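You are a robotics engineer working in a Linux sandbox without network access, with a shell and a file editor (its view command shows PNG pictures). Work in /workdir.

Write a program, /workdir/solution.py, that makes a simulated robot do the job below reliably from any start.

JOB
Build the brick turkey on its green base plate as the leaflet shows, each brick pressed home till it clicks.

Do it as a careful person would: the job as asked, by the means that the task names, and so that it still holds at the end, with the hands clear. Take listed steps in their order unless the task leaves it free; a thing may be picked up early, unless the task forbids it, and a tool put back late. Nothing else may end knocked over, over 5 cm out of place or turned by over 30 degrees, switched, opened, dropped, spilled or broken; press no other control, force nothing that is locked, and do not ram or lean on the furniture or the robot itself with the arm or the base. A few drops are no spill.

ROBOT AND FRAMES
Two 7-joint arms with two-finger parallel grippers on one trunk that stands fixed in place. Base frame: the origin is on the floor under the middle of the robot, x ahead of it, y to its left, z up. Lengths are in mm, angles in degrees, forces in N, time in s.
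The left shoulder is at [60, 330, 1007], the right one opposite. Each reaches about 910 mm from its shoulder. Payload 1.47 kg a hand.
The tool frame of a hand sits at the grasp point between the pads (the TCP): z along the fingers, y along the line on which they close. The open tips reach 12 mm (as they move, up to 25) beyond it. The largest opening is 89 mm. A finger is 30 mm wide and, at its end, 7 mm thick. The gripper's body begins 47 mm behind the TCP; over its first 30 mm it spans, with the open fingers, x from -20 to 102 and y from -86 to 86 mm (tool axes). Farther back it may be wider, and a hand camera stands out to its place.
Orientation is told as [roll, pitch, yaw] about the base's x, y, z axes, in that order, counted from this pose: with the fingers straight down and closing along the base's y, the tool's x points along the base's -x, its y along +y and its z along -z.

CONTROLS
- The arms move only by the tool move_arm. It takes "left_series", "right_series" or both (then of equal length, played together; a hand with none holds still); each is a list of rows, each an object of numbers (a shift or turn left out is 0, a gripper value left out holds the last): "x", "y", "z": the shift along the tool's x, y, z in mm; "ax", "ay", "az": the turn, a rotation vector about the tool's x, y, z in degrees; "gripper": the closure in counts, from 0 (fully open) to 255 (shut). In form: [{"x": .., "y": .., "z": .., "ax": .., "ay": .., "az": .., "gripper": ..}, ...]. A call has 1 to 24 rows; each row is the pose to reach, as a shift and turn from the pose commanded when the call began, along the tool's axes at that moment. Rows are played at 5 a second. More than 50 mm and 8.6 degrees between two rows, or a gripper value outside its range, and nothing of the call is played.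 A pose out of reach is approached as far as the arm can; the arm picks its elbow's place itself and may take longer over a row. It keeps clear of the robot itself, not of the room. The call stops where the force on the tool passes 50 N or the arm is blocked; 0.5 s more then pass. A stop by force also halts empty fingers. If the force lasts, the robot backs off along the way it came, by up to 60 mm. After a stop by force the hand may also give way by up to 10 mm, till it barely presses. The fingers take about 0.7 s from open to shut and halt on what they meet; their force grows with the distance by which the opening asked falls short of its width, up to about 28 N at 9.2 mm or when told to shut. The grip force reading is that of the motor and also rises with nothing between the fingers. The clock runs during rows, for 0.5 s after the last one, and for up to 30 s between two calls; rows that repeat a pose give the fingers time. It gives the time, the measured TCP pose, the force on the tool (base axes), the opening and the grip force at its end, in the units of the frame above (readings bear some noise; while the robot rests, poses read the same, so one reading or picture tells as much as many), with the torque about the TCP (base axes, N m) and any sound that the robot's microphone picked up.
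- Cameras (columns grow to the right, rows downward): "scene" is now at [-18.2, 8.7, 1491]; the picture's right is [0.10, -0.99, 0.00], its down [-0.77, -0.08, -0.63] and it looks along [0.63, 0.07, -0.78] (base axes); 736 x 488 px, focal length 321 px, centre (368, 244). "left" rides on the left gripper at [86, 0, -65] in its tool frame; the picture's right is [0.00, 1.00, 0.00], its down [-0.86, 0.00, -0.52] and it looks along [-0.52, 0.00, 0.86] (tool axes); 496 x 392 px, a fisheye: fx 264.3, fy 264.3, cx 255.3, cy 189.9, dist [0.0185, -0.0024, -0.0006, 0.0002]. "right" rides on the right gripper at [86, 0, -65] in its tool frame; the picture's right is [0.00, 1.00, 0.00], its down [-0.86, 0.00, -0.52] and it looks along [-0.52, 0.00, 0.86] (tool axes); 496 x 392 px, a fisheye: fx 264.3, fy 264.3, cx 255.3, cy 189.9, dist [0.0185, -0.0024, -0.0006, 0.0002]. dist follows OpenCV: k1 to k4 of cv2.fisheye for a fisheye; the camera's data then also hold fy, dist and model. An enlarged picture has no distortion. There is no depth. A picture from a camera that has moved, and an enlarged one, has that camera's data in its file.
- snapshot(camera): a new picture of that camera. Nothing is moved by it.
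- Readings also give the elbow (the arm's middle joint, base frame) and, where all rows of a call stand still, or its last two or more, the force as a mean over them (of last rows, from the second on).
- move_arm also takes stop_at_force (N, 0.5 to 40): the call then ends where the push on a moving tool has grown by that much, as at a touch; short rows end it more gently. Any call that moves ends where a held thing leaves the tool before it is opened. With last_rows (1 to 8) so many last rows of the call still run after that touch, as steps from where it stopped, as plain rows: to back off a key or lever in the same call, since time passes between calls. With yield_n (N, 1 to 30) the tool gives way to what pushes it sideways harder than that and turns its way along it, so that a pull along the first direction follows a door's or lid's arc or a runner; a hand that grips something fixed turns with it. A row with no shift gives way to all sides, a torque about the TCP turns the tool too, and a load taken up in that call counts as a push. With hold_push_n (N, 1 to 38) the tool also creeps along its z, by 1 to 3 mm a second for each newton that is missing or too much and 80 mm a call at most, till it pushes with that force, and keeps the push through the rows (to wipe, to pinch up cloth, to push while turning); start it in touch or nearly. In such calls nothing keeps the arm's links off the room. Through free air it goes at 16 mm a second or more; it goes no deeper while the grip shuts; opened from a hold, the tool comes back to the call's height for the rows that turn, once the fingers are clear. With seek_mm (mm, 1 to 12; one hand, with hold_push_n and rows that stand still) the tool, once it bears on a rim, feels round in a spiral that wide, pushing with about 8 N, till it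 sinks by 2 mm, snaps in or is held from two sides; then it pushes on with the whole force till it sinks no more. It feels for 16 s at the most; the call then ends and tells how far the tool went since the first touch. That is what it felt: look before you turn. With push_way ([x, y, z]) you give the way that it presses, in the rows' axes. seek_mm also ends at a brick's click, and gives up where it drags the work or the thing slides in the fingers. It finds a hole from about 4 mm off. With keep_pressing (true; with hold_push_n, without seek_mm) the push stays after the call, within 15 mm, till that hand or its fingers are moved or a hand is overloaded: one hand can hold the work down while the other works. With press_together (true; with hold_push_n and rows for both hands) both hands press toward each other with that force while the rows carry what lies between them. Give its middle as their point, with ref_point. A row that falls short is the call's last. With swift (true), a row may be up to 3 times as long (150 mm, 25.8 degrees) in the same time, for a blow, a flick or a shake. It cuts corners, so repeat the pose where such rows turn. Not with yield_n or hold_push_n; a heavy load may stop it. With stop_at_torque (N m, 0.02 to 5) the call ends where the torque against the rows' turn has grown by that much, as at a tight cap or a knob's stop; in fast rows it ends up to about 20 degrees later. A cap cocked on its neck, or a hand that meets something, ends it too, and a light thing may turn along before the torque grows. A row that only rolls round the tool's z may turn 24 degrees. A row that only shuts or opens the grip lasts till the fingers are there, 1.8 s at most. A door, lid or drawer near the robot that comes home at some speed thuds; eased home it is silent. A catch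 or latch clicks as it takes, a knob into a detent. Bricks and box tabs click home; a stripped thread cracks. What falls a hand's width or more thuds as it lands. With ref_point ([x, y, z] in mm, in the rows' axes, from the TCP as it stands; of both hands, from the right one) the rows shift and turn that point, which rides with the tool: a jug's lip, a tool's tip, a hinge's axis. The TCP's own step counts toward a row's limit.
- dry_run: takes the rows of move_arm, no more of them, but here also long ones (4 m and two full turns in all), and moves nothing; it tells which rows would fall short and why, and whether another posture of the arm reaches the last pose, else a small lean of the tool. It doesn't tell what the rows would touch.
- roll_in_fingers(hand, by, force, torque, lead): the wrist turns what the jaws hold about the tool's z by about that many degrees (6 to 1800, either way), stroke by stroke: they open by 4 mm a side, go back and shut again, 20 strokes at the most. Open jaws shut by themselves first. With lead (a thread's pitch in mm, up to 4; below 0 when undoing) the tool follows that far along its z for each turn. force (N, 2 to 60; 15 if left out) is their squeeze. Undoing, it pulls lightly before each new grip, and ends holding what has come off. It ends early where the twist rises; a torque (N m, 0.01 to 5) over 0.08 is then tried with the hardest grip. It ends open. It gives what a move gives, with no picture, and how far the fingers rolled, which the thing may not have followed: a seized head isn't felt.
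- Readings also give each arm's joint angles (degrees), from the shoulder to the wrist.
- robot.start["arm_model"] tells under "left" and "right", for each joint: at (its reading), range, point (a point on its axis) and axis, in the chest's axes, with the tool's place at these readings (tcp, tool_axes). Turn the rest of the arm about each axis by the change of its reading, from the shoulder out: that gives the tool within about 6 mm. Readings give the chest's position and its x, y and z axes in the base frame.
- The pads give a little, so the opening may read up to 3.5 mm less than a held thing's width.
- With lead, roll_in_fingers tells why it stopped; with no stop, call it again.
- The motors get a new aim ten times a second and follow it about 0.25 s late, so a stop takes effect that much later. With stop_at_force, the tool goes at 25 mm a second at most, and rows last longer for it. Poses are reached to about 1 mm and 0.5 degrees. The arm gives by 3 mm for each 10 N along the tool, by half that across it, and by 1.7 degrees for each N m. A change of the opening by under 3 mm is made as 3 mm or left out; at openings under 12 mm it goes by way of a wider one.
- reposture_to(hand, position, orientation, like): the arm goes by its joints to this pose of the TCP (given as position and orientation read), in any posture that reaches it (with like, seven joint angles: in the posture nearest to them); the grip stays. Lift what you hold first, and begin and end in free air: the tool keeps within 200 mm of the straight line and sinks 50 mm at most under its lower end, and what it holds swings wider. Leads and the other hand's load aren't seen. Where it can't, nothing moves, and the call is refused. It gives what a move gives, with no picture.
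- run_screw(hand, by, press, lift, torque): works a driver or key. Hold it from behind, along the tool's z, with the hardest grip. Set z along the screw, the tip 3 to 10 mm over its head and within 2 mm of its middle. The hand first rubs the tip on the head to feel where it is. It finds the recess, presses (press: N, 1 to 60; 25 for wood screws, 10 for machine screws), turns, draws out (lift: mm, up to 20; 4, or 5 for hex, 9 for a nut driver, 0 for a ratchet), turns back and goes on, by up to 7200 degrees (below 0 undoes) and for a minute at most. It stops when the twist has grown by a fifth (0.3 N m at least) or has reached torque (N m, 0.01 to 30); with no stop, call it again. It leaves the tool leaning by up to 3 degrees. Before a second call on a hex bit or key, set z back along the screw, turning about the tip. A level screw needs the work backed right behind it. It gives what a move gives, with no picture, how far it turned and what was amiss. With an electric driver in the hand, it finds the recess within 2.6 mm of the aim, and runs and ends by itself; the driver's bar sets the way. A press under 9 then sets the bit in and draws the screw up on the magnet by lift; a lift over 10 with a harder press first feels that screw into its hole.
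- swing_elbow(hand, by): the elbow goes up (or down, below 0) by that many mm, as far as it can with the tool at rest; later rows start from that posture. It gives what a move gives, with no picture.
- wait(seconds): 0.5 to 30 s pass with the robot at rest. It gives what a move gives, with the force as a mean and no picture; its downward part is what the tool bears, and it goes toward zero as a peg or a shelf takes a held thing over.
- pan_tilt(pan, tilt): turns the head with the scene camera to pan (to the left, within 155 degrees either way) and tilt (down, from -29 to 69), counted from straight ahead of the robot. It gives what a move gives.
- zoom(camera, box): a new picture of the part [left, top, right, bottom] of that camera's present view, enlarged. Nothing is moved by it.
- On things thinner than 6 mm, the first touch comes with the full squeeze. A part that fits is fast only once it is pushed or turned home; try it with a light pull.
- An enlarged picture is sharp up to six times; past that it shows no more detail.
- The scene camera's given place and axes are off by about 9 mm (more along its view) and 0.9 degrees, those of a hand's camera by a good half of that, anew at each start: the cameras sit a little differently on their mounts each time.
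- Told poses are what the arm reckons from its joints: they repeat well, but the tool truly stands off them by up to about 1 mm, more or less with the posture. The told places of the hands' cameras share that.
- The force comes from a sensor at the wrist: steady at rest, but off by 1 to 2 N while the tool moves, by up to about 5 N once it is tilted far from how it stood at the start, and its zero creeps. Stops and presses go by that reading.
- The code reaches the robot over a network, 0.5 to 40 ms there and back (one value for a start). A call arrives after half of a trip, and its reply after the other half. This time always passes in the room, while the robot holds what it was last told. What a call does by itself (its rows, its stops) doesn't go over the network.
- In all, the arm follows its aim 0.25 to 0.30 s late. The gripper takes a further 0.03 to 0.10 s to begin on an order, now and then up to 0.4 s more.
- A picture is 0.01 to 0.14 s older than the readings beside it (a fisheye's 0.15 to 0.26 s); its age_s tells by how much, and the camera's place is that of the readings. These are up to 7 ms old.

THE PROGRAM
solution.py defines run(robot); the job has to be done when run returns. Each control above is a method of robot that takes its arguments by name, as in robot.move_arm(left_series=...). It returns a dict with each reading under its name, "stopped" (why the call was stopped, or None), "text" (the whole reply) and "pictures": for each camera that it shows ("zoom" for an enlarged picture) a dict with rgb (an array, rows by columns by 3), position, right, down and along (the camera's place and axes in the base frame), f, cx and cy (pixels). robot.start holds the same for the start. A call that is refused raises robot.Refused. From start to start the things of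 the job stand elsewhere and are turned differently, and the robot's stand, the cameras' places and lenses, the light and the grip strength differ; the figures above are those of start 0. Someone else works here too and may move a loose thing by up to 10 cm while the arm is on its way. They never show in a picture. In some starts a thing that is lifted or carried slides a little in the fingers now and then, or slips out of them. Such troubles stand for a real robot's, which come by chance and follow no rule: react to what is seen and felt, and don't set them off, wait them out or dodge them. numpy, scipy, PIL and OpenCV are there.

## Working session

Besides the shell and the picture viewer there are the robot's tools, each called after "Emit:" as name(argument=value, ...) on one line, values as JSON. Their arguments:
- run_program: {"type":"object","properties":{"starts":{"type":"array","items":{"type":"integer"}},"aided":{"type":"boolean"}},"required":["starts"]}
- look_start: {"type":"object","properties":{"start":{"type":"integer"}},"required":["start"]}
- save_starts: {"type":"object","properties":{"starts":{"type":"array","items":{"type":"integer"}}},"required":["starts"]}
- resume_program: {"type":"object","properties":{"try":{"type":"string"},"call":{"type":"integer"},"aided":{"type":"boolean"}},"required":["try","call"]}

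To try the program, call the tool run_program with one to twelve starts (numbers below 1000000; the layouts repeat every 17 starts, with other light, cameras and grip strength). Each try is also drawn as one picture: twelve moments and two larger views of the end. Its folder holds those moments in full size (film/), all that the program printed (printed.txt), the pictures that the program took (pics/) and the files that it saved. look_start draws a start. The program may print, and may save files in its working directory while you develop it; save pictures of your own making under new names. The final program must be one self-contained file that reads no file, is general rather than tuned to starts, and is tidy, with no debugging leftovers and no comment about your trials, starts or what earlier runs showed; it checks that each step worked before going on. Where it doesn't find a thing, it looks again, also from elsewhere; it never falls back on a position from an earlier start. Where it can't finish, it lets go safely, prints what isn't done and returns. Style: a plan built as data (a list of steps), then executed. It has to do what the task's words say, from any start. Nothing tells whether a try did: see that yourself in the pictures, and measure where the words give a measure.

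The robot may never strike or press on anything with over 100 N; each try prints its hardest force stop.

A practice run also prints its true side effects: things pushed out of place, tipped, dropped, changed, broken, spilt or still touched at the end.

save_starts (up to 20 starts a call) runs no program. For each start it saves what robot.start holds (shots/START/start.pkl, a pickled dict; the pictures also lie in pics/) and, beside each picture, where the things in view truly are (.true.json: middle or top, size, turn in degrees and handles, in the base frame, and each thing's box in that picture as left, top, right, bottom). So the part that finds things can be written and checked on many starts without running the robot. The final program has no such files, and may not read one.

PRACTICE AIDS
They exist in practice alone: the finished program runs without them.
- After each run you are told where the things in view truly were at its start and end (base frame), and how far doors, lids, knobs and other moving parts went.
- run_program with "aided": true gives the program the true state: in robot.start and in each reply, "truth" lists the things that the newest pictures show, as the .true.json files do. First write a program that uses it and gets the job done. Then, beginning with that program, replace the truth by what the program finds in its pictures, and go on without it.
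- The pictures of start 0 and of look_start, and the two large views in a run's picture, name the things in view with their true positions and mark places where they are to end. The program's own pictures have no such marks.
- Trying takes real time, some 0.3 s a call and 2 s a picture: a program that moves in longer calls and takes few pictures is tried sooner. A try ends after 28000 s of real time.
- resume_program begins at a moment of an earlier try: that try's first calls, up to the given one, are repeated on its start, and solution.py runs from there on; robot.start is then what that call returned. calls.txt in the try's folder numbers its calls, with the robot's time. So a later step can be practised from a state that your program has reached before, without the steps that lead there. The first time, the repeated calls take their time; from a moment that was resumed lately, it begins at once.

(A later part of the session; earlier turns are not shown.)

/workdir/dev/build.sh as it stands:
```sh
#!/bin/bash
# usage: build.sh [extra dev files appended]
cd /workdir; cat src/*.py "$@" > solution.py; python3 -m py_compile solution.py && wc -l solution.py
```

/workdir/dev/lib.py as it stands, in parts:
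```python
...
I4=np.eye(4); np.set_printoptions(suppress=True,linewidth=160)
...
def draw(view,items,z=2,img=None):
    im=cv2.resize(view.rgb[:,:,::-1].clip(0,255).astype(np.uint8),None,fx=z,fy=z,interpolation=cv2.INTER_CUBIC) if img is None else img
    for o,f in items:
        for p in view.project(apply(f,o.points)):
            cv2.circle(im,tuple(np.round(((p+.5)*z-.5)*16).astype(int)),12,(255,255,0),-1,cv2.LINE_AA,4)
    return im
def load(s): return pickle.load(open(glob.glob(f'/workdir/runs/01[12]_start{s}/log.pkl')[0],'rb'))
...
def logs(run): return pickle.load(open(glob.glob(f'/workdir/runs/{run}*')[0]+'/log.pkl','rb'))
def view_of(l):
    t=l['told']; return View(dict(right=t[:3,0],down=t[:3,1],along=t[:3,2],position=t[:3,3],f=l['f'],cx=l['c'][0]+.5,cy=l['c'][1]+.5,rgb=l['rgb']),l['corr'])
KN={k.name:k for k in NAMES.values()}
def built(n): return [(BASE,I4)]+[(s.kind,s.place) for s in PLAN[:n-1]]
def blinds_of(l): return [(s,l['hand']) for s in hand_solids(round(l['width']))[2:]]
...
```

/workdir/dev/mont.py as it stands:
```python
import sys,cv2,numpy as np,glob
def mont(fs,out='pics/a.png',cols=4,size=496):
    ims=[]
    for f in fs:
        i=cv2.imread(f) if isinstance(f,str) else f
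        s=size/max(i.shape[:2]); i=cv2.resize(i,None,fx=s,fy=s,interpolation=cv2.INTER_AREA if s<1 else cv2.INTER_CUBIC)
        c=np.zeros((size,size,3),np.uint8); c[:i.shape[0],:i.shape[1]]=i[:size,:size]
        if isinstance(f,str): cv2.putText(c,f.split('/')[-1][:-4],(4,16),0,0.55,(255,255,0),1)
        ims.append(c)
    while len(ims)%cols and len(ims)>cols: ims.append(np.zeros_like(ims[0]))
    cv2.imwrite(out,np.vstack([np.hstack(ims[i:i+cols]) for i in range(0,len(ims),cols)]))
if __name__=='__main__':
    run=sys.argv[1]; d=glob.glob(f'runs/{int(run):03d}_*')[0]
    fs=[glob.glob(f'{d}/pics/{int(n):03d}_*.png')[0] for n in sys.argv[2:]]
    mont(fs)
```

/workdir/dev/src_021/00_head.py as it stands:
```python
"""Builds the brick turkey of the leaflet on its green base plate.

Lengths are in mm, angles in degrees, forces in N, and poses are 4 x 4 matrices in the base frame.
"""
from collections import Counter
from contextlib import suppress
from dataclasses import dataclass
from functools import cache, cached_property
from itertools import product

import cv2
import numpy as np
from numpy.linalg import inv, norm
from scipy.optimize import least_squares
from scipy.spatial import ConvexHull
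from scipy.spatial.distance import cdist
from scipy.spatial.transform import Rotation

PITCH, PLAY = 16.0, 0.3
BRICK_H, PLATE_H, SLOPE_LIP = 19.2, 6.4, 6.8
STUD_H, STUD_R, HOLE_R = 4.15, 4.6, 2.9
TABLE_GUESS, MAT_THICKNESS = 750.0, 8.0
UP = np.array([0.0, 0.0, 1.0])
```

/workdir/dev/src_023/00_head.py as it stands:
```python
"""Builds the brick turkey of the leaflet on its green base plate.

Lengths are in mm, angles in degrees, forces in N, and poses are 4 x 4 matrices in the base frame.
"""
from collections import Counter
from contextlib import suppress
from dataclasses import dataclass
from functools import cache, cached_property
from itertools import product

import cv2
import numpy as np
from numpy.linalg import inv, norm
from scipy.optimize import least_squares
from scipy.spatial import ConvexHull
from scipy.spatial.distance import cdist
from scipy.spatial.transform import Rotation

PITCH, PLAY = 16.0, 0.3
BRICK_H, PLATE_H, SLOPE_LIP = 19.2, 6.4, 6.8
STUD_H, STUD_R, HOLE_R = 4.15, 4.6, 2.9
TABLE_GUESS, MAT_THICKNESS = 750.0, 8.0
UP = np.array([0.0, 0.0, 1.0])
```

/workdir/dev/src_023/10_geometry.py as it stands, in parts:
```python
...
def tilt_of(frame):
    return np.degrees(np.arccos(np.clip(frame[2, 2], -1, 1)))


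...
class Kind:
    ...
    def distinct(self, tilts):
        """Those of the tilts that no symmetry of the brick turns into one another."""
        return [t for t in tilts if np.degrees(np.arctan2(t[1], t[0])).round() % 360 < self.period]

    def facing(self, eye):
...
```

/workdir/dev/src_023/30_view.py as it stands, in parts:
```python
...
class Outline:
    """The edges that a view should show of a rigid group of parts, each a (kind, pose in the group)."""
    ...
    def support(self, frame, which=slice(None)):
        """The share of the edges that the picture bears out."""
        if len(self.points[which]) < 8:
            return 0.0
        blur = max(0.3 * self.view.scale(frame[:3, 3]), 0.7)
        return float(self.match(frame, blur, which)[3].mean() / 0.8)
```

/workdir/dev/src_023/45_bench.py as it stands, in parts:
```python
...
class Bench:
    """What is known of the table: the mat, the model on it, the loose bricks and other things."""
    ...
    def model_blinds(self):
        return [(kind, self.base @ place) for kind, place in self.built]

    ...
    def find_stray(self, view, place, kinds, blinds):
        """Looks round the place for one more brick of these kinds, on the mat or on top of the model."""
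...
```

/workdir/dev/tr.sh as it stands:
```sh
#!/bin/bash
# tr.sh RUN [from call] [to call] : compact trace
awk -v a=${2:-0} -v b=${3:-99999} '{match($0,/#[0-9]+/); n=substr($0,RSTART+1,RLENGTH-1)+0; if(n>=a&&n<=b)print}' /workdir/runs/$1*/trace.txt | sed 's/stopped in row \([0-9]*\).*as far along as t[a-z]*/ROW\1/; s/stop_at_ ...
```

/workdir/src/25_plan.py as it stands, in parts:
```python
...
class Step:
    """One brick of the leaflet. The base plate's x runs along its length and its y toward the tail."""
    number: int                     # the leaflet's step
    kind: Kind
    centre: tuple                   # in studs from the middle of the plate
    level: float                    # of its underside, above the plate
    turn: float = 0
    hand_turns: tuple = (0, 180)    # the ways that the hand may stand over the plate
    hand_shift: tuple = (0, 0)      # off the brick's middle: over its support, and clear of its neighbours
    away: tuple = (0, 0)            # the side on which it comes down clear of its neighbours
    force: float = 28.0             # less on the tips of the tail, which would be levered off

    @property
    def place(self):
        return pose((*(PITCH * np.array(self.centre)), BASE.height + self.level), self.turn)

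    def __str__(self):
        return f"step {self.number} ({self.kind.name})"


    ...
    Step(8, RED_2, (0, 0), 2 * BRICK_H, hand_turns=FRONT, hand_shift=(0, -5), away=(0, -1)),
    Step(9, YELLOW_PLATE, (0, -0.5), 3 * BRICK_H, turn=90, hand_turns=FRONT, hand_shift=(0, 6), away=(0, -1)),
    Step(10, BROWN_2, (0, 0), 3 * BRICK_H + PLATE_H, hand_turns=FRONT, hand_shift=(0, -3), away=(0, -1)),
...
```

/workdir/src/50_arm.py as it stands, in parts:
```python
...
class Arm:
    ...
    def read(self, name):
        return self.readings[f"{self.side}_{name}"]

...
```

```bash
cd /workdir && dev/build.sh && cp -r src dev/src_025 && ls runs | tail -20 && ls runs/023_start19* runs/025_start35* && cat dev/mock.py dev/mocklib.py dev/show.py; ls pics | head -50
```

```text
1580 solution.py
021_start0
021_start10
021_start15
021_start8
022_start0
023_start18
023_start19
023_start20
023_start21
023_start26
023_start29
023_start30
023_start33
024_start21
025_start22
025_start23
025_start24
025_start27
025_start31
025_start35
runs/023_start19:
calls.txt
film
film.png
log.pkl
pics
printed.txt
solution.py
trace.txt

runs/025_start35:
calls.txt
film
film.png
log.pkl
pics
printed.txt
solution.py
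trace.txt
# kinematic mock: perfect vision, simple contact. usage: mock.py start[:seed] ...
from lib import *
import time,traceback,copy
ENV=pickle.load(open('/workdir/dev/env.pkl','rb')); V=int(os.environ.get('V',0))
class World:
    Refused=RuntimeError
    def __init__(w,s,seed):
        e=ENV[s]; w.start=Fake(s).start; w.r={k:copy.deepcopy(v) for k,v in w.start.items() if k!='pictures'}
        w.rng=np.random.default_rng(seed); w.seed=seed
        b=w.b=Bench(); b.mat,b.clutter,b.level=e['mat'],e['clutter'],748.0
        b.base=e['things'][0][1].copy(); b.place_model(b.base); b.loose=[Brick(KN[n],f.copy()) for n,f in e['things'][1:]]
        for k in b.loose:
            if seed: k.frame=k.frame@pose(yaw=w.rng.uniform(0,360))
            ins=b.inside_mat(k.centre); k.frame[2,3]=748 if ins>-4 else 740
            g=np.array([b.inside_mat(k.centre+d)-b.inside_mat(k.centre-d) for d in np.eye(3)]); g/=norm(g)+1e-9
            if ins<=-4:
                for t in range(0,40):
                    f=pose(tilt=np.cross(g,UP)*t)@pose(yaw=yaw_of(k.frame)); f[:3,3]=k.frame[:3,3]; f[2,3]+=740-apply(f,k.kind.hull)[:,2].min()
                    if all(p[2]>747.8 or b.inside_mat(p)<0 for p in apply(f,k.kind.points)): k.frame=f; break
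        if seed%2:
            for k in w.rng.choice(b.loose,2,replace=False):
                if b.inside_mat(k.centre)>0: k.frame=resting(k.kind,np.r_[k.centre[:2],748],w.rng.uniform(0,360),TUMBLED[w.rng.integers(4 if k.kind.height<10 else 5)] if k.kind.height>10 else (0,0,0))
        w.held={}; w.notes=Counter(); w.clock=0; w.n=0
    def hand(w,s):
        f=pose(w.r[s+'_position']); f[:3,:3]=Rotation.from_euler('xyz',w.r[s+'_orientation'],degrees=True).as_matrix(); return f
    def put(w,s,f):
        w.r[s+'_position']=f[:3,3].tolist(); w.r[s+'_orientation']=Rotation.from_matrix(f[:3,:3]).as_euler('xyz',degrees=True).tolist()
        a=w.arms[s]; w.r[s+'_joint angles']=[0,0,0,0,0,0,a.sign*a.polar(f)[3]]
        if s in w.held: w.held[s][0].frame=f@w.held[s][1]
    def touching(w,s,f,force):
        b=w.b; op=w.r[s+'_width']
        if f[2,3]>1000: return None
        if s in w.held:
            k,rel=w.held[s]; fr=f@rel; c=apply(fr,k.kind.hull)
            if c[:,2].min()<748-0.2 and b.inside_mat(fr[:3,3])>0 or c[:,2].min()<739.5: return 'brick on floor'
            if len(b.built)<=len(PLAN):
                o=(inv(b.base@PLAN[len(b.built)-1].place)@fr)[:3,3]
                if norm(o[:2])<1.4 and o[2]<(0.1 if force>12 else 3.1): return 'seat'
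            pts=apply(fr,k.kind.points)
            for kk,ff in [(x.kind,x.frame) for x in b.loose]+b.model_blinds():
                if norm(ff[:3,3]-fr[:3,3])<120 and kk.body.distance(apply(inv(ff),pts)).min()<-0.4: return 'brick hits '+kk.name
        if b.room_below(f,op)<0: return 'floor'
        if b.room(f,op)<-0.3: return 'things'
        if b.room_to_clutter(f,op)<0: return 'clutter'
    def reply(w,stopped=None,**k): w.n+=1; return dict(copy.deepcopy(w.r),stopped=stopped,**k)
    def move_arm(w,left_series=None,right_series=None,stop_at_force=None,hold_push_n=None):
        s='left' if left_series else 'right'; rows=left_series or right_series; f0=cur=w.hand(s); assert len(rows)<=24; b=w.b
        prev=np.zeros(6); w.clock+=.5+.2*len(rows)
        for r in rows:
            c=np.array([r[k] for k in ('x','y','z','ax','ay','az')]); d=difference(nudged(I4,c),nudged(I4,prev)); prev=c
            if norm(d[:3])>50 or norm(d[3:])>8.6: w.notes['ROW TOO LONG']+=1
            goal=f0@TOOL_AXES@nudged(I4,c)@TOOL_AXES
            if w.arms[s].slack(goal)<0: w.notes['out of reach '+TAG[0]]+=1; V and print('   OUT',s,w.arms[s].polar(goal).round(),w.arms[s].slack(goal))
            if abs(w.arms[s].polar(goal)[3])>172: w.notes['twist '+TAG[0]]+=1
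            if 'gripper' in r:
                op=89*(1-r['gripper']/255); old=w.r[s+'_width']
                if s in w.held:
                    if op>old+1:
                        k=w.held.pop(s)[0]; w.r[s+'_width']=op
                        if k.kind is not None and not getattr(k,'on',0):
                            t=tilt_of(k.frame)
                            if t>3 and not b.on_model(k):
                                c=k.corners; pv=c[c[:,2].argmin()]; d=k.centre-pv; d[2]=0; axs=np.cross(UP,k.frame[:3,2]); axs/=norm(axs); sg=np.sign(np.cross(UP,d)@axs)
                                tt=(np.ceil(t/90) if sg>0 else np.floor(t/90))*90; k.frame=nudged(k.frame,np.r_[0,0,0,axs*(tt-t)])
                                ax=np.argmax(abs(k.frame[2,:3])); v=k.frame[:3,ax]*np.sign(k.frame[2,ax]); rv=np.cross(v,UP); rv=rv/norm(rv)*np.degrees(np.arcsin(min(1,norm(rv)))) if norm(rv)>1e-6 else rv
                                k.frame=nudged(k.frame,np.r_[0,0,0,rv]); k.frame[2,3]+=748-k.corners[:,2].min(); w.notes['tipped']+=1
                            b.loose.append(k)
                else:
                    w.r[s+'_width']=op
                    for k in b.loose:
                        p=apply(inv(cur),apply(k.frame,k.kind.points)); p=p[(abs(p[:,0])<15)&(p[:,2]>-tip_length(30)+1)&(abs(p[:,1])<old/2+1)]
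                        if len(p) and np.ptp(p[:,1])>op and op<old:
                            k.frame=cur@pose((0,-(p[:,1].max()+p[:,1].min())/2,0))@inv(cur)@k.frame
                            b.loose.remove(k); w.held[s]=(k,inv(cur)@k.frame); w.r[s+'_width']=np.ptp(p[:,1]); break
            if hold_push_n:
                b.base=pose((*(goal-cur)[:2,3],0))@b.base; cur=goal; w.put(s,cur); continue
            for f in line(cur,goal,0.5 if stop_at_force else 15):
                t=w.touching(s,f,stop_at_force or 0)
                if t and stop_at_force and f[2,3]<cur[2,3]:
                    heard=None
                    if stop_at_force>12 and s in w.held:
                        k=w.held[s][0]; st=PLAN[len(b.built)-1]; o=(inv(b.base@st.place)@k.frame)[:3,3]
                        if norm(o[:2])<1.4 and o[2]<3.3: k.on=1; b.built.append((st.kind,st.place)); heard='click'; k.kind=k.kind
                    if V: print('   stop',TAG[0],t,heard or '')
                    return w.reply('force',heard=heard)
                if t and not stop_at_force and t not in('seat',) and not (f[2,3]>cur[2,3]+.1 and TAG[0] in('attach','pick','set_down','calib','near')): w.notes[f'HIT {t} in {TAG[0]}']+=1; V and print('   HIT',t,f[:3,3].round(1),w.r[s+'_width'],b.room_below(f,w.r[s+'_width']))
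                cur=f; w.put(s,cur)
        return w.reply()
    def wait(w,seconds): return w.reply()
class Seen:
    def __init__(s,f): s.frame=f; s.support=1
    def steadied(s,*a): return s.frame
def spot(view,parts,guesses,radius,spread,blinds=()):
    if parts[0][0] is BASE: fs=[W.b.base@pose(yaw=t) for t in ((0,180) if len(parts)==1 else (0,))]
    else: fs=[f for k in W.b.loose+[h[0] for h in W.held.values()] if k.kind is parts[0][0] for f in symmetries(k)]
    fs=[f for f in fs if norm((f-guesses[0])[:2,3])<radius+3]
    return Seen(min(fs,key=lambda f:norm(difference(f,guesses[0]))).copy()) if fs else None
def calibrate(s,f,*a): return I4,s[-1].frame,0
Arm.look=lambda s,p:None
import lib; lib.spot=spot; lib.calibrate=calibrate
def survey(s):
    for a in s.arms: a.park()
    b=s.bench; b.mat,b.clutter,b.level=W.b.mat,W.b.clutter,748.; b.place_model(W.b.base.copy()); W.b.base=b.base.copy()
    if any(a.calibrated for a in s.arms): s.scene_correction=I4
    b.loose=[Brick(k.kind,k.frame.copy()) for k in W.b.loose]; W.notes['survey']+=1
Builder.survey=survey
TAG=['']
def tagged(name,t):
    f=getattr(Builder,name)
    def g(s,*a,**k):
        old=TAG[0]; TAG[0]=t
        if V: print(t,[str(x) if isinstance(x,Step) else x.kind.name if isinstance(x,Brick) else (x.arm.side,x.brick.kind.name,round(x.cost),x.arm.polar(x.frame@x.grip.frame).round().tolist()) for x in a if isinstance(x,(Step,Brick,Way))])
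        if t=='set_down': W.notes[t]+=1
        if t=='near': k0=W.b.base.copy()
        try: return f(s,*a,**k)
        finally:
            TAG[0]=old
            if t=='near':
                if len(W.b.built)==1: W.b.base=s.bench.base.copy()
                if norm((k0-W.b.base)[:3,3])>1: W.notes['drag']+=int(norm((k0-W.b.base)[:3,3]))
    setattr(Builder,name,g)
for n,t in (('pick','pick'),('attach','attach'),('set_down','set_down'),('bring_near','near'),('calibrate_hand','calib'),('survey','survey')): tagged(n,t)
for a in sys.argv[1:] or map(str,ENV):
    s,seed=(map(int,(a+':0').split(':')[:2])); W=World(s,seed); B=Builder(W); W.arms={x.side:x for x in B.arms}; t=time.time()
    print(a,end=' ')
    try: B.build(PLAN)
    except Exception: print(traceback.format_exc()[-500:])
    print('    ',len(W.b.built)-1,dict(W.notes),'clock',round(W.clock),'cpu',round(time.time()-t),flush=True)
# kinematic mock: perfect vision, simple contact. usage: mock.py start[:seed] ...
from lib import *
import time,traceback,copy
ENV=pickle.load(open('/workdir/dev/env.pkl','rb')); V=int(os.environ.get('V',0))
class World:
    Refused=RuntimeError
    def __init__(w,s,seed):
        e=ENV[s]; w.start=Fake(s).start; w.r={k:copy.deepcopy(v) for k,v in w.start.items() if k!='pictures'}
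        w.rng=np.random.default_rng(seed); w.seed=seed
        b=w.b=Bench(); b.mat,b.clutter,b.level=e['mat'],e['clutter'],748.0
        b.base=e['things'][0][1].copy(); b.place_model(b.base); b.loose=[Brick(KN[n],f.copy()) for n,f in e['things'][1:]]
        for k in b.loose:
            if seed: k.frame=k.frame@pose(yaw=w.rng.uniform(0,360))
            ins=b.inside_mat(k.centre); k.frame[2,3]=748 if ins>-4 else 740
            g=np.array([b.inside_mat(k.centre+d)-b.inside_mat(k.centre-d) for d in np.eye(3)]); g/=norm(g)+1e-9
            if ins<=-4:
                for t in range(0,40):
                    f=pose(tilt=np.cross(g,UP)*t)@pose(yaw=yaw_of(k.frame)); f[:3,3]=k.frame[:3,3]; f[2,3]+=740-apply(f,k.kind.hull)[:,2].min()
                    if all(p[2]>747.8 or b.inside_mat(p)<0 for p in apply(f,k.kind.points)): k.frame=f; break
        if seed%2:
            for k in w.rng.choice(b.loose,2,replace=False):
                if b.inside_mat(k.centre)>0: k.frame=resting(k.kind,np.r_[k.centre[:2],748],w.rng.uniform(0,360),TUMBLED[w.rng.integers(4 if k.kind.height<10 else 5)] if k.kind.height>10 else (0,0,0))
        w.held={}; w.notes=Counter(); w.clock=0; w.n=0
    def hand(w,s):
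        f=pose(w.r[s+'_position']); f[:3,:3]=Rotation.from_euler('xyz',w.r[s+'_orientation'],degrees=True).as_matrix(); return f
    def put(w,s,f):
        w.r[s+'_position']=f[:3,3].tolist(); w.r[s+'_orientation']=Rotation.from_matrix(f[:3,:3]).as_euler('xyz',degrees=True).tolist()
        a=w.arms[s]; w.r[s+'_joint angles']=[0,0,0,0,0,0,a.sign*a.polar(f)[3]]
        if s in w.held: w.held[s][0].frame=f@w.held[s][1]
    def touching(w,s,f,force):
        b=w.b; op=w.r[s+'_width']
        if f[2,3]>1000: return None
        if s in w.held:
            k,rel=w.held[s]; fr=f@rel; c=apply(fr,k.kind.hull)
            if c[:,2].min()<748-0.2 and b.inside_mat(fr[:3,3])>0 or c[:,2].min()<739.5: return 'brick on floor'
            if len(b.built)<=len(PLAN):
                o=(inv(b.base@PLAN[len(b.built)-1].place)@fr)[:3,3]
                if norm(o[:2])<1 and o[2]<(0.1 if force>15 else 3.1): return 'seat'
            pts=apply(fr,k.kind.points)
            for kk,ff in [(x.kind,x.frame) for x in b.loose]+b.model_blinds():
                if norm(ff[:3,3]-fr[:3,3])<120 and kk.body.distance(apply(inv(ff),pts)).min()<-0.4: return 'brick hits '+kk.name
        if b.room_below(f,op)<0: return 'floor'
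        if b.room(f,op)<-0.3: return 'things'
        if b.room_to_clutter(f,op)<0: return 'clutter'
    def reply(w,stopped=None,**k): w.n+=1; return dict(copy.deepcopy(w.r),stopped=stopped,**k)
    def move_arm(w,left_series=None,right_series=None,stop_at_force=None,hold_push_n=None):
        s='left' if left_series else 'right'; rows=left_series or right_series; f0=cur=w.hand(s); assert len(rows)<=24; b=w.b
        prev=np.zeros(6); w.clock+=.5+.2*len(rows)
        for r in rows:
            c=np.array([r[k] for k in ('x','y','z','ax','ay','az')]); d=difference(nudged(I4,c),nudged(I4,prev)); prev=c
            if norm(d[:3])>50 or norm(d[3:])>8.6: w.notes['ROW TOO LONG']+=1
            goal=f0@TOOL_AXES@nudged(I4,c)@TOOL_AXES
            if w.arms[s].slack(goal)<0: w.notes['out of reach '+TAG[0]]+=1; V and print('   OUT',s,w.arms[s].polar(goal).round(),w.arms[s].slack(goal))
            if abs(w.arms[s].polar(goal)[3])>172: w.notes['twist '+TAG[0]]+=1
            if 'gripper' in r:
                op=89*(1-r['gripper']/255); old=w.r[s+'_width']
                if s in w.held:
                    if op>old+1:
                        k=w.held.pop(s)[0]; w.r[s+'_width']=op
                        if k.kind is not None and not getattr(k,'on',0):
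                            t=tilt_of(k.frame)
                            if t>3 and not b.on_model(k):
                                c=k.corners; pv=c[c[:,2].argmin()]; d=k.centre-pv; d[2]=0; axs=np.cross(UP,k.frame[:3,2]); axs/=norm(axs); sg=np.sign(np.cross(UP,d)@axs)
                                tt=(np.ceil(t/90) if sg>0 else np.floor(t/90))*90; k.frame=nudged(k.frame,np.r_[0,0,0,axs*(tt-t)])
                                ax=np.argmax(abs(k.frame[2,:3])); v=k.frame[:3,ax]*np.sign(k.frame[2,ax]); rv=np.cross(v,UP); rv=rv/norm(rv)*np.degrees(np.arcsin(min(1,norm(rv)))) if norm(rv)>1e-6 else rv
                                k.frame=nudged(k.frame,np.r_[0,0,0,rv]); k.frame[2,3]+=748-k.corners[:,2].min(); w.notes['tipped']+=1
                            b.loose.append(k)
                else:
                    w.r[s+'_width']=op
                    for k in b.loose:
                        p=apply(inv(cur),apply(k.frame,k.kind.points)); p=p[(abs(p[:,0])<15)&(p[:,2]>-tip_length(30)+1)&(abs(p[:,1])<old/2+1)]
                        if len(p) and np.ptp(p[:,1])>op and op<old:
                            k.frame=cur@pose((0,-(p[:,1].max()+p[:,1].min())/2,0))@inv(cur)@k.frame
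                            b.loose.remove(k); w.held[s]=(k,inv(cur)@k.frame); w.r[s+'_width']=np.ptp(p[:,1]); break
            if hold_push_n:
                b.base=pose((*(goal-cur)[:2,3],0))@b.base; cur=goal; w.put(s,cur); continue
            for f in line(cur,goal,0.5 if stop_at_force else 15):
                t=w.touching(s,f,stop_at_force or 0)
                if t and stop_at_force and f[2,3]<cur[2,3]:
                    heard=None
                    if stop_at_force>15 and s in w.held:
                        k=w.held[s][0]; st=PLAN[len(b.built)-1]; o=(inv(b.base@st.place)@k.frame)[:3,3]
                        if norm(o[:2])<1 and o[2]<3.3: k.on=1; b.built.append((st.kind,st.place)); heard='click'; k.kind=k.kind
                    if V: print('   stop',TAG[0],t,heard or '')
                    return w.reply('force',heard=heard)
                if t and not stop_at_force and t not in('seat',) and not (f[2,3]>cur[2,3]+.1 and TAG[0] in('attach','pick','set_down','calib','near')): w.notes[f'HIT {t} in {TAG[0]}']+=1; V and print('   HIT',t,f[:3,3].round(1),w.r[s+'_width'],b.room_below(f,w.r[s+'_width']))
                cur=f; w.put(s,cur)
        return w.reply()
    def wait(w,seconds): return w.reply()
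class Seen:
    def __init__(s,f): s.frame=f; s.support=1
    def steadied(s,*a): return s.frame
def spot(view,parts,guesses,radius,spread,blinds=()):
    if parts[0][0] is BASE: fs=[W.b.base@pose(yaw=t) for t in ((0,180) if len(parts)==1 else (0,))]
    else: fs=[f for k in W.b.loose+[h[0] for h in W.held.values()] if k.kind is parts[0][0] for f in symmetries(k)]
    fs=[f for f in fs if norm((f-guesses[0])[:2,3])<radius+3]
    return Seen(min(fs,key=lambda f:norm(difference(f,guesses[0]))).copy()) if fs else None
def calibrate(s,f,*a): return I4,s[-1].frame,0
Arm.look=lambda s,p:None
import lib; lib.spot=spot; lib.calibrate=calibrate
def survey(s):
    for a in s.arms: a.park()
    b=s.bench; b.mat,b.clutter,b.level=W.b.mat,W.b.clutter,748.; b.place_model(W.b.base.copy()); W.b.base=b.base.copy()
    if any(a.calibrated for a in s.arms): s.scene_correction=I4
    b.loose=[Brick(k.kind,k.frame.copy()) for k in W.b.loose]; W.notes['survey']+=1
Builder.survey=survey
TAG=['']
def tagged(name,t):
    f=getattr(Builder,name)
    def g(s,*a,**k):
        old=TAG[0]; TAG[0]=t
        if V: print(t,[str(x) if isinstance(x,Step) else x.kind.name if isinstance(x,Brick) else (x.arm.side,x.brick.kind.name,round(x.cost),x.arm.polar(x.frame@x.grip.frame).round().tolist()) for x in a if isinstance(x,(Step,Brick,Way))])
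        if t=='set_down': W.notes[t]+=1
        if t=='near': k0=W.b.base.copy()
        try: return f(s,*a,**k)
        finally:
            TAG[0]=old
            if t=='near':
                if len(W.b.built)==1: W.b.base=s.bench.base.copy()
                if norm((k0-W.b.base)[:3,3])>1: W.notes['drag']+=int(norm((k0-W.b.base)[:3,3]))
    setattr(Builder,name,g)
for n,t in (('pick','pick'),('attach','attach'),('set_down','set_down'),('bring_near','near'),('calibrate_hand','calib'),('survey','survey')): tagged(n,t)
from lib import *
L=logs(sys.argv[1]); ims=[]
for n in sys.argv[2:]:
    raw=n.endswith('r'); l=[l for l in L if l['n']==int(n.rstrip('r'))][0]; v=view_of(l); items=[]
    if not raw:
        bl=blinds_of(l)
        if l['held']:
            k=KN[l['held'][0]]; f=l['hand']@l['held'][1]; items.append((Outline(v,[(k,I4)],f,bl),f)); bl=bl+[(k,f)]
        items.append((Outline(v,built(l['nbuilt']),l['base'],bl),l['base']))
    im=draw(v,items)
    if not raw:
        for s,f in blinds_of(l): wire(im,v,s,f)
    cv2.putText(im,f"{n} {l['tag']}",(8,30),0,1,(255,255,255),2); ims.append(im)
mont(ims,'/workdir/pics/a.png',cols=min(len(ims),int(os.environ.get('C',3))),size=int(os.environ.get('S',640)))
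a.png
b.png
```

View /workdir/start0/pics/000_scene.png

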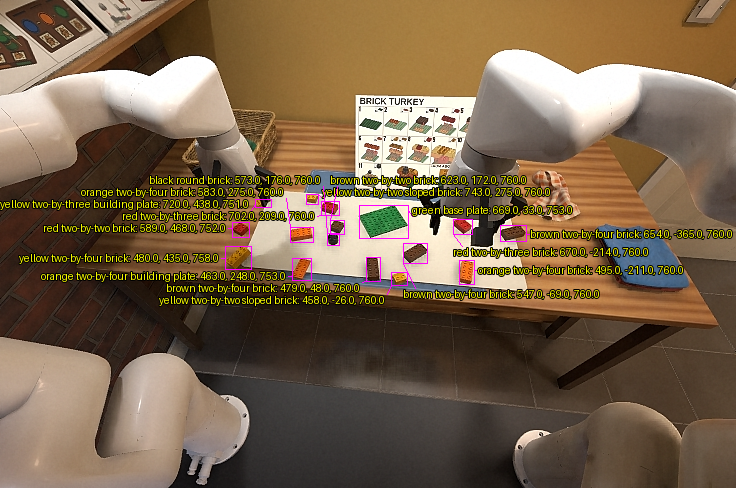

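```bash
cd /workdir/dev && cat > t_sup.py <<'E'
from lib import *
from collections import defaultdict
D=defaultdict(list)
for d in sorted(glob.glob('/workdir/runs/02[135]_*')):
    try: L=pickle.load(open(d+'/log.pkl','rb'))
    except Exception: continue
    for l in L:
        for name,n,f,s,b in l.get('spots',[]):
            D[(l['tag'],name if n==1 else 'model')].append((round(s,2),os.path.basename(d)[2:]+'#'+str(l['n'])))
for k in sorted(D):
    v=sorted(D[k]); print(k,len(v),'med',v[len(v)//2][0],[x for x in v[:3] if x[0]<0.8])
E
python3 t_sup.py; grep -h -B1 "PRESSED step 9" ../runs/02[35]_*/trace.txt | sed 's/  */ /g' | cut -c1-230 | grep -v "^--" | sed 's/stopped in row \([0-9]*\).*as far along as t[a-z]*/ROW\1/'
```

```text
('attach', 'black round brick') 13 med 0.79 [(0.74, '5_start24#580'), (0.75, '1_start10#364'), (0.75, '3_start29#421')]
('attach', 'brown 2x2 brick') 15 med 0.85 [(0.77, '3_start29#380'), (0.78, '3_start20#319'), (0.79, '3_start30#331')]
('attach', 'brown 2x4 brick') 52 med 0.87 [(0.78, '3_start26#162')]
('attach', 'green base plate') 17 med 0.86 []
('attach', 'model') 237 med 0.81 [(0.61, '1_start0#320'), (0.68, '1_start0#295'), (0.7, '1_start0#425')]
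('attach', 'orange 2x4 brick') 34 med 0.86 []
('attach', 'orange 2x4 plate') 17 med 0.87 [(0.79, '5_start23#53')]
('attach', 'red 2x2 brick') 17 med 0.87 []
('attach', 'red 2x3 brick') 34 med 0.87 []
('attach', 'yellow 2x3 plate') 16 med 0.86 []
('attach', 'yellow 2x4 brick') 17 med 0.85 []
('attach', 'yellow sloped brick') 39 med 0.86 [(0.56, '5_start35#565'), (0.62, '5_start35#568'), (0.62, '5_start35#571')]
('calib', 'brown 2x4 brick') 2 med 0.87 []
('calib', 'green base plate') 30 med 0.85 [(0.77, '5_start23#43'), (0.79, '1_start10#43'), (0.79, '5_start24#43')]
('calib', 'model') 24 med 0.81 [(0.59, '5_start31#96'), (0.67, '5_start31#90'), (0.7, '5_start31#93')]
('calib', 'orange 2x4 plate') 3 med 0.87 []
('drive_home', 'brown 2x2 brick') 3 med 0.86 []
('drive_home', 'brown 2x4 brick') 5 med 0.83 [(0.77, '1_start10#112')]
('drive_home', 'green base plate') 19 med 0.87 []
('drive_home', 'model') 23 med 0.81 [(0.72, '1_start0#286'), (0.76, '1_start0#267'), (0.77, '1_start0#344')]
('drive_home', 'orange 2x4 brick') 1 med 0.91 []
('drive_home', 'orange 2x4 plate') 19 med 0.93 []
('drive_home', 'red 2x2 brick') 2 med 0.86 []
('drive_home', 'red 2x3 brick') 2 med 0.92 []
('drive_home', 'yellow 2x3 plate') 1 med 0.89 []
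('drive_home', 'yellow 2x4 brick') 2 med 0.89 []
('drive_home', 'yellow sloped brick') 7 med 0.84 [(0.73, '5_start24#441'), (0.78, '1_start0#344')]
('level', 'green base plate') 110 med 0.82 [(0.53, '5_start23#14'), (0.62, '3_start33#14'), (0.62, '5_start22#15')]
('pick', 'black round brick') 22 med 0.88 []
('pick', 'brown 2x2 brick') 16 med 0.92 []
('pick', 'brown 2x4 brick') 91 med 0.88 [(0.64, '5_start24#163'), (0.65, '5_start24#160')]
('pick', 'orange 2x4 brick') 48 med 0.89 [(0.53, '5_start35#335'), (0.54, '5_start35#338'), (0.6, '5_start35#341')]
('pick', 'orange 2x4 plate') 11 med 0.9 []
('pick', 'red 2x2 brick') 25 med 0.9 []
('pick', 'red 2x3 brick') 33 med 0.91 []
('pick', 'yellow 2x3 plate') 20 med 0.91 []
('pick', 'yellow 2x4 brick') 21 med 0.89 [(0.78, '5_start23#289')]
('pick', 'yellow sloped brick') 58 med 0.91 [(0.57, '5_start35#558'), (0.58, '5_start35#486'), (0.6, '5_start35#483')]
('touch', 'green base plate') 10 med 0.85 [(0.79, '3_start21#52')]
('touch', 'orange 2x4 plate') 4 med 0.92 []
('touch', 'red 2x3 brick') 6 med 0.91 []
[454 #298] move l 13 {'stop_at_force': 16.4} [593.5, -4.9, 837.8] [0.1, -0.1, -125.9] F [-0.2, 1.4, 1.3] w 31.6 27.9 stopped in row 12 {'heard': 'click'}
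[454 #298] PRESSED step 9 (yellow 2x3 plate) grip click True [ 0.15 -0.39 0.01 0.08 0.04 -0.09]
[478 #308] move l 13 {'stop_at_force': 16.4} [598.2, -33.7, 837.9] [-0.3, 0.0, 136.1] F [-0.2, 0.1, 0.7] w 31.5 27.7 stopped in row 12 {'heard': 'click'}
[478 #308] PRESSED step 9 (yellow 2x3 plate) grip click True [-0.15 0.87 -0.04 -0.2 -0.17 0.19]
[546 #351] move l 13 {'stop_at_force': 16.4} [568.9, -50.2, 837.9] [0.2, -0.2, -119.3] F [-0.3, 0.1, 0.9] w 31.6 27.7 stopped in row 12 {'heard': 'click'}
[546 #351] PRESSED step 9 (yellow 2x3 plate) grip click True [ 1.01 0.26 0.12 -0.01 0.06 -0.13]
[475 #303] move l 13 {'stop_at_force': 16.4} [601.9, 3.6, 837.6] [-0.1, -0.1, 144.9] F [-0.1, -0.9, -0.2] w 31.5 23.4 stopped in row 12 {'heard': 'click'}
[475 #303] PRESSED step 9 (yellow 2x3 plate) grip click True [-0.2 0.05 0.02 0.02 -0.07 -0.04]
[606 #369] move l 13 {'stop_at_force': 16.4} [589.7, -22.9, 838.5] [0.0, 0.0, 133.2] F [-0.4, 0.6, 0.4] w 31.7 28.1 stopped in row 12 {'heard': 'click'}
[606 #369] PRESSED step 9 (yellow 2x3 plate) grip click True [-0.02 0.93 0.01 -0.13 -0.11 0.16]
[503 #320] move l 13 {'stop_at_force': 16.4} [568.1, -50.4, 838.9] [0.0, 0.2, 149.3] F [0.3, 0.1, 1.6] w 31.6 26.0 stopped in row 12 {'heard': 'click'}
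[503 #320] PRESSED step 9 (yellow 2x3 plate) grip click True [-0.01 0.48 0.19 -0.24 0.2 0.1 ]
[508 #328] move l 13 {'stop_at_force': 16.4} [561.8, 68.0, 840.1] [0.1, 0.1, -107.1] F [0.3, -0.8, 0.4] w 31.6 19.7 stopped in row 9 ( 
[508 #328] PRESSED step 9 (yellow 2x3 plate) grip click False [ 0.49 -0.53 3.41 0. 0.06 0. ]
[520 #337] move l 13 {'stop_at_force': 16.4} [563.2, 67.1, 845.8] [0.4, -0.3, -107.1] F [-0.6, -0.5, 1.8] w 0.0 16.4 stopped in row 11 {'heard': 'click'}
[520 #337] PRESSED step 9 (yellow 2x3 plate) tips click True 
[730 #428] move l 20 {'stop_at_force': 28.0} [511.5, -35.8, 837.3] [-0.5, 0.2, 96.0] F [-1.0, -0.3, 1.9] w 31.7 27.5 stopped in row 17 {'heard': 'click'}
[730 #428] PRESSED step 9 (yellow 2x3 plate) grip click True [-0.66 -0.41 -0.95 -0.31 -0.45 -0.35]
[648 #411] move l 20 {'stop_at_force': 28.0} [455.6, -42.7, 835.0] [0.3, 0.9, 172.0] F [0.1, -0.5, 0.4] w 31.6 21.9 stopped in row 18 {'heard': 'click'}
[648 #411] PRESSED step 9 (yellow 2x3 plate) grip click True [-0.07 -0.3 -3.01 -0.56 0.34 0.27]
[1069 #523] move l 20 {'stop_at_force': 28.0} [560.4, -10.2, 835.5] [-0.5, 0.6, 115.4] F [0.1, 0.0, 0.4] w 31.6 22.0 stopped in row 20 {'heard': 'click'}
[1069 #523] PRESSED step 9 (yellow 2x3 plate) grip click True [ 0.67 0.05 -3.11 -0.7 -0.52 -0.14]
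[1194 #684] move l 20 {'stop_at_force': 28.0} [549.4, -22.4, 838.1] [0.2, 0.7, -179.7] F [0.5, 1.3, 1.7] w 31.6 27.4 stopped in row 18 {'heard': 'click'}
[1194 #684] PRESSED step 9 (yellow 2x3 plate) grip click True [ 0.3 0.58 -0.4 -0.87 0.35 0.27]
[1207 #691] move l 20 {'stop_at_force': 28.0} [515.9, -22.9, 860.0] [-0.3, 0.4, 90.2] F [0.5, 1.0, 1.7] w 0.0 22.3 stopped in row 15 
[1207 #691] PRESSED step 9 (yellow 2x3 plate) tips click False 
[1219 #698] move l 20 {'stop_at_force': 19} [516.7, -84.3, 855.8] [-0.3, 0.0, 90.2] F [0.2, 1.0, 1.7] w 0.0 22.5 stopped in row 15 
[1219 #698] PRESSED step 9 (yellow 2x3 plate) tips click False 
[1229 #704] move l 20 {'stop_at_force': 19} [516.1, 39.4, 855.7] [-0.1, 0.4, 90.1] F [-0.1, 1.3, 1.8] w 0.0 22.1 stopped in row 13 
[1229 #704] PRESSED step 9 (yellow 2x3 plate) tips click False 
[1242 #711] move l 20 {'stop_at_force': 28.0} [550.1, -21.8, 847.0] [0.3, 0.0, -179.8] F [0.3, 1.5, 1.4] w 0.0 22.8 stopped in row 15 {'heard': 'click'}
[1242 #711] PRESSED step 9 (yellow 2x3 plate) tips click True 
[722 #430] move l 20 {'stop_at_force': 28.0} [553.0, 77.2, 835.4] [0.2, 0.7, 168.8] F [0.2, -0.2, 0.8] w 31.5 28.2 stopped in row 18 (left hand): the force on the tool passed its limit at 50 N (the readings are from after the stop
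[722 #430] PRESSED step 9 (yellow 2x3 plate) grip click True [ 0.02 -0.42 -2.77 -0.77 0.2 0. ]
```

```bash
cd /workdir && grep -l "pop" runs/02[35]_*/trace.txt; grep -H "pop" runs/02[35]_*/trace.txt | sed 's/  */ /g' | cut -c1-250; W=220 dev/tr.sh 025_start31 420 433; grep -H "50 N" runs/02[135]_*/trace.txt | cut -c1-120
```

```text
runs/025_start27/trace.txt
runs/025_start27/trace.txt:[1196 #685] move l 1 [548.5, -22.7, 838.1] [0.2, 0.2, -179.7] F [0.7, 0.8, 0.4] w 39.5 0.1 {'heard': 'pop'}
[708 #421] spot yellow 2x3 plate 1 ('0.86 0.83', [1.0, 1.0, 0.5, 0.1, -0.2, -0.1], '[561.5 76.6 850.7] yaw 168.6 tilt [0. 0.1]')
[708 #421] spot green base plate 13 ('0.79 0.81', [-1.0, 0.2, -0.0, 0.0, 0.1, -0.1], '[550.4 78.1 748.4] yaw 78.6 tilt [0.1 0.2]')
[708 #421] in hand [ -5.5 -0.5 -25.9] yaw -0.2 tilt [-0. 0.] rel [ 0.66 -2.9 38.25 0.13 0.1 0. ]
[710 #422] move l 1 [554.8, 77.0, 871.7] [0.1, -0.2, 168.8] F [0.2, 0.0, 0.2] w 31.5 27.7 
[712 #423] move l 6 {'stop': 5.0} [555.4, 76.9, 844.3] [-0.1, 0.2, 168.8] F [0.4, -0.3, 0.4] w 31.5 28.0 
[713 #424] move l 2 [552.4, 77.0, 844.2] [-0.1, 0.1, 168.8] F [0.2, -0.2, 0.1] w 31.5 27.4 
[714 #425] move l 2 [552.5, 76.7, 844.5] [-0.1, 0.2, 168.8] F [0.0, -0.3, 0.3] w 31.5 28.3 
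[714 #426] move l 2 [552.6, 77.3, 845.0] [0.1, -0.3, 168.8] F [0.0, -0.2, 0.6] w 31.5 28.2 
[716 #427] move l 2 [552.8, 76.3, 844.2] [0.1, -0.3, 168.8] F [0.2, -0.5, 0.3] w 31.5 27.8 
[716 #428] move l 2 [552.6, 77.2, 844.1] [0.1, -0.3, 168.8] F [0.1, 0.2, 0.6] w 31.5 28.3 
[716 #428] settled [-0.01 0.44 5.84 0.23 0.1 0. ]
[718 #429] move l 7 {'stop': 2.5} [552.8, 76.9, 841.8] [0.1, -0.3, 168.8] F [0.4, -0.4, 0.8] w 31.5 27.8 stopped in row 4 ( 
[718 #429] TOUCH [-0.27 0.18 3.54 0.23 0.1 0. ]
[722 #430] move l 20 {'stop': 28.0} [553.0, 77.2, 835.4] [0.2, 0.7, 168.8] F [0.2, -0.2, 0.8] w 31.5 28.2 stopped in row 18 (left hand): the force on the tool passed its limit at 50 N (the readings are from after the sto
[722 #430] PRESSED step 9 (yellow 2x3 plate) grip click True [ 0.02 -0.42 -2.77 -0.77 0.2 0. ]
[723 #431] move l 1 [554.2, 76.5, 834.3] [0.5, 1.3, 168.8] F [0.0, -0.3, 0.4] w 39.5 0.0 {'stops so far': '1, the hardest at 50 N'}
[724 #432] move l 1 [555.1, 76.1, 872.0] [0.6, 2.0, 168.8] F [0.1, -0.3, 0.6] w 39.5 0.1 {'stops so far': '1, the hardest at 50 N'}
[724 #432] home True [12.5, 21.4, 16.3, 106.7, -7.5, 50.8, 21.0]
[724 #432] do step 10 (brown 2x2 brick)
[724 #432] pick
[724 #432] way left brown 2x2 brick [575.6 204.7 748.8] yaw 89.4 tilt [-0.1 -1.1] cost 6 opening 43.4
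[728 #433] move l 9 [578.3, 205.1, 827.5] [0.0, 1.1, 179.4] F [0.1, -0.4, 0.2] w 42.8 0.1 {'stops so far': '1, the hardest at 50 N'}
runs/025_start31/trace.txt:[722 #430]    move l 20 {'stop_at_force': 28.0} [553.0, 77.2, 835.4] [0.2, 0.7, 168.8] F [0.2
runs/025_start31/trace.txt:[723 #431]    move l 1  [554.2, 76.5, 834.3] [0.5, 1.3, 168.8] F [0.0, -0.3, 0.4] w 39.5 0.0 
runs/025_start31/trace.txt:[724 #432]    move l 1  [555.1, 76.1, 872.0] [0.6, 2.0, 168.8] F [0.1, -0.3, 0.6] w 39.5 0.1 
runs/025_start31/trace.txt:[728 #433]    move l 9  [578.3, 205.1, 827.5] [0.0, 1.1, 179.4] F [0.1, -0.4, 0.2] w 42.8 0.1
runs/025_start31/trace.txt:[730 #436]    move l 1  [577.9, 204.6, 807.2] [0.2, 0.2, 179.4] F [0.2, -0.4, 0.5] w 42.8 0.0
runs/025_start31/trace.txt:[731 #437]    move l 6 {'stop_at_force': 5} [578.3, 204.8, 781.3] [0.2, 0.1, 179.4] F [0.3, -
runs/025_start31/trace.txt:[733 #438]    move l 1  [578.2, 204.9, 782.3] [0.1, 0.1, 179.3] F [0.2, -0.2, 0.3] w 31.5 27.
runs/025_start31/trace.txt:[735 #439]    move l 8  [529.0, 100.1, 886.4] [0.0, 0.1, 168.4] F [0.3, -0.2, 0.4] w 31.5 27.
runs/025_start31/trace.txt:[736 #440]    move l 1  [529.1, 100.2, 886.4] [0.0, 0.1, 168.4] F [0.3, -0.2, 0.3] w 39.5 0.0
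runs/025_start31/trace.txt:[737 #441]    move l 1  [528.9, 100.4, 916.4] [0.1, 0.0, 168.4] F [0.3, -0.3, 0.0] w 39.5 0.0
runs/025_start31/trace.txt:[737 #442]    move l 1  [529.5, 100.2, 916.9] [0.1, 0.1, 168.4] F [0.0, -0.3, 0.3] w 0.0 22.2
runs/025_start31/trace.txt:[738 #443]    move l 1  [529.5, 100.2, 916.9] [0.1, 0.1, 168.4] F [0.0, -0.3, 0.4] w 0.0 23.2
runs/025_start31/trace.txt:[742 #444]    move l 16  [259.4, 499.9, 1000.2] [-0.1, 0.1, 119.9] F [0.3, -0.7, 0.7] w 0.0 2
```

```bash
cd /workdir && python3 - <<'E'
import re
def sub(f,a,b):
    s=open(f).read(); assert s.count(a)==1,(f,a,s.count(a)); open(f,'w').write(s.replace(a,b))
sub('src/25_plan.py','''hand_shift=(0, 6), away=(0, -1)),''','''hand_shift=(0, 6), away=(0, -1),
         force=17),''')
sub('src/25_plan.py','''# less on the tips of the tail, which would be levered off''','''# less where it would lever the tail off, or a thin plate would slide''')
sub('src/10_geometry.py','''        """Those of the tilts that no symmetry of the brick turns into one another."""
        return [t for t in tilts if np.degrees(np.arctan2(t[1], t[0])).round() % 360 < self.period]
''','''        """Those of the tilts that no symmetry of the brick turns into one another. A slope that
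        lies on its top may also roll on onto its sloping face."""
        on_face = [(0, SLOPE_FACE_TILT, 0) for t in tilts if self.form == "slope" and norm(t) == 180]
        return [t for t in tilts if np.degrees(np.arctan2(t[1], t[0])).round() % 360 < self.period] + on_face
''')
sub('src/00_head.py','''STUD_H, STUD_R''','''SLOPE_FACE_TILT = 139.0
STUD_H, STUD_R''')
E
cd dev; cat > t_weak.py <<'E'
from lib import *
import time
ims=[]
for run,n in (('025_start35',483),('025_start35',486),('025_start35',558),('025_start35',335),('025_start35',341),('025_start24',160),('025_start24',163),('025_start23',289)):
    l=[l for l in logs(run) if l['n']==n][0]; v=view_of(l); name,_,f,s,b=l['spots'][0]; k=KN[name]
    B=Bench(); B.base=l['base']; B.level=l['base'][2,3]; B.built=built(l['nbuilt']); t=time.time()
    B.find_stray(v,f[:2,3],[k],blinds_of(l))
    items=[]
    if B.loose:
        g=B.loose[0].frame; o=Outline(v,[(k,I4)],g,blinds_of(l)+B.model_blinds()); items=[(o,g)]
        print(run,n,name,round(s,2),f[:3,3].round(),round(tilt_of(f)),'->',g[:3,3].round(),round(tilt_of(g)),round(o.support(g),2),round(time.time()-t,1))
    else: print(run,n,name,round(s,2),'none',round(time.time()-t,1))
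    ims.append(draw(v,items))
mont(ims,'/workdir/pics/a.png',cols=4,size=450)
E
python3 t_weak.py
```

```text
025_start35 483 yellow sloped brick 0.6 [627. 105. 748.] 41 -> [642. 107. 768.] 176 0.79 2.7
025_start35 486 yellow sloped brick 0.58 none 0.8
025_start35 558 yellow sloped brick 0.57 [672. 169. 748.] 8 -> [676. 169. 763.] 157 0.9 2.1
025_start35 335 orange 2x4 brick 0.53 none 4.4
025_start35 341 orange 2x4 brick 0.6 none 3.5
025_start24 160 brown 2x4 brick 0.65 [540.  83. 785.] 176 -> [506. -65. 760.] 18 0.62 2.6
025_start24 163 brown 2x4 brick 0.64 [537.  88. 787.] 172 -> [508. -39. 788.] 18 0.99 8.3
025_start23 289 yellow 2x4 brick 0.78 [565. 293. 749.] 1 -> [565. 293. 749.] 1 0.78 0.7
```

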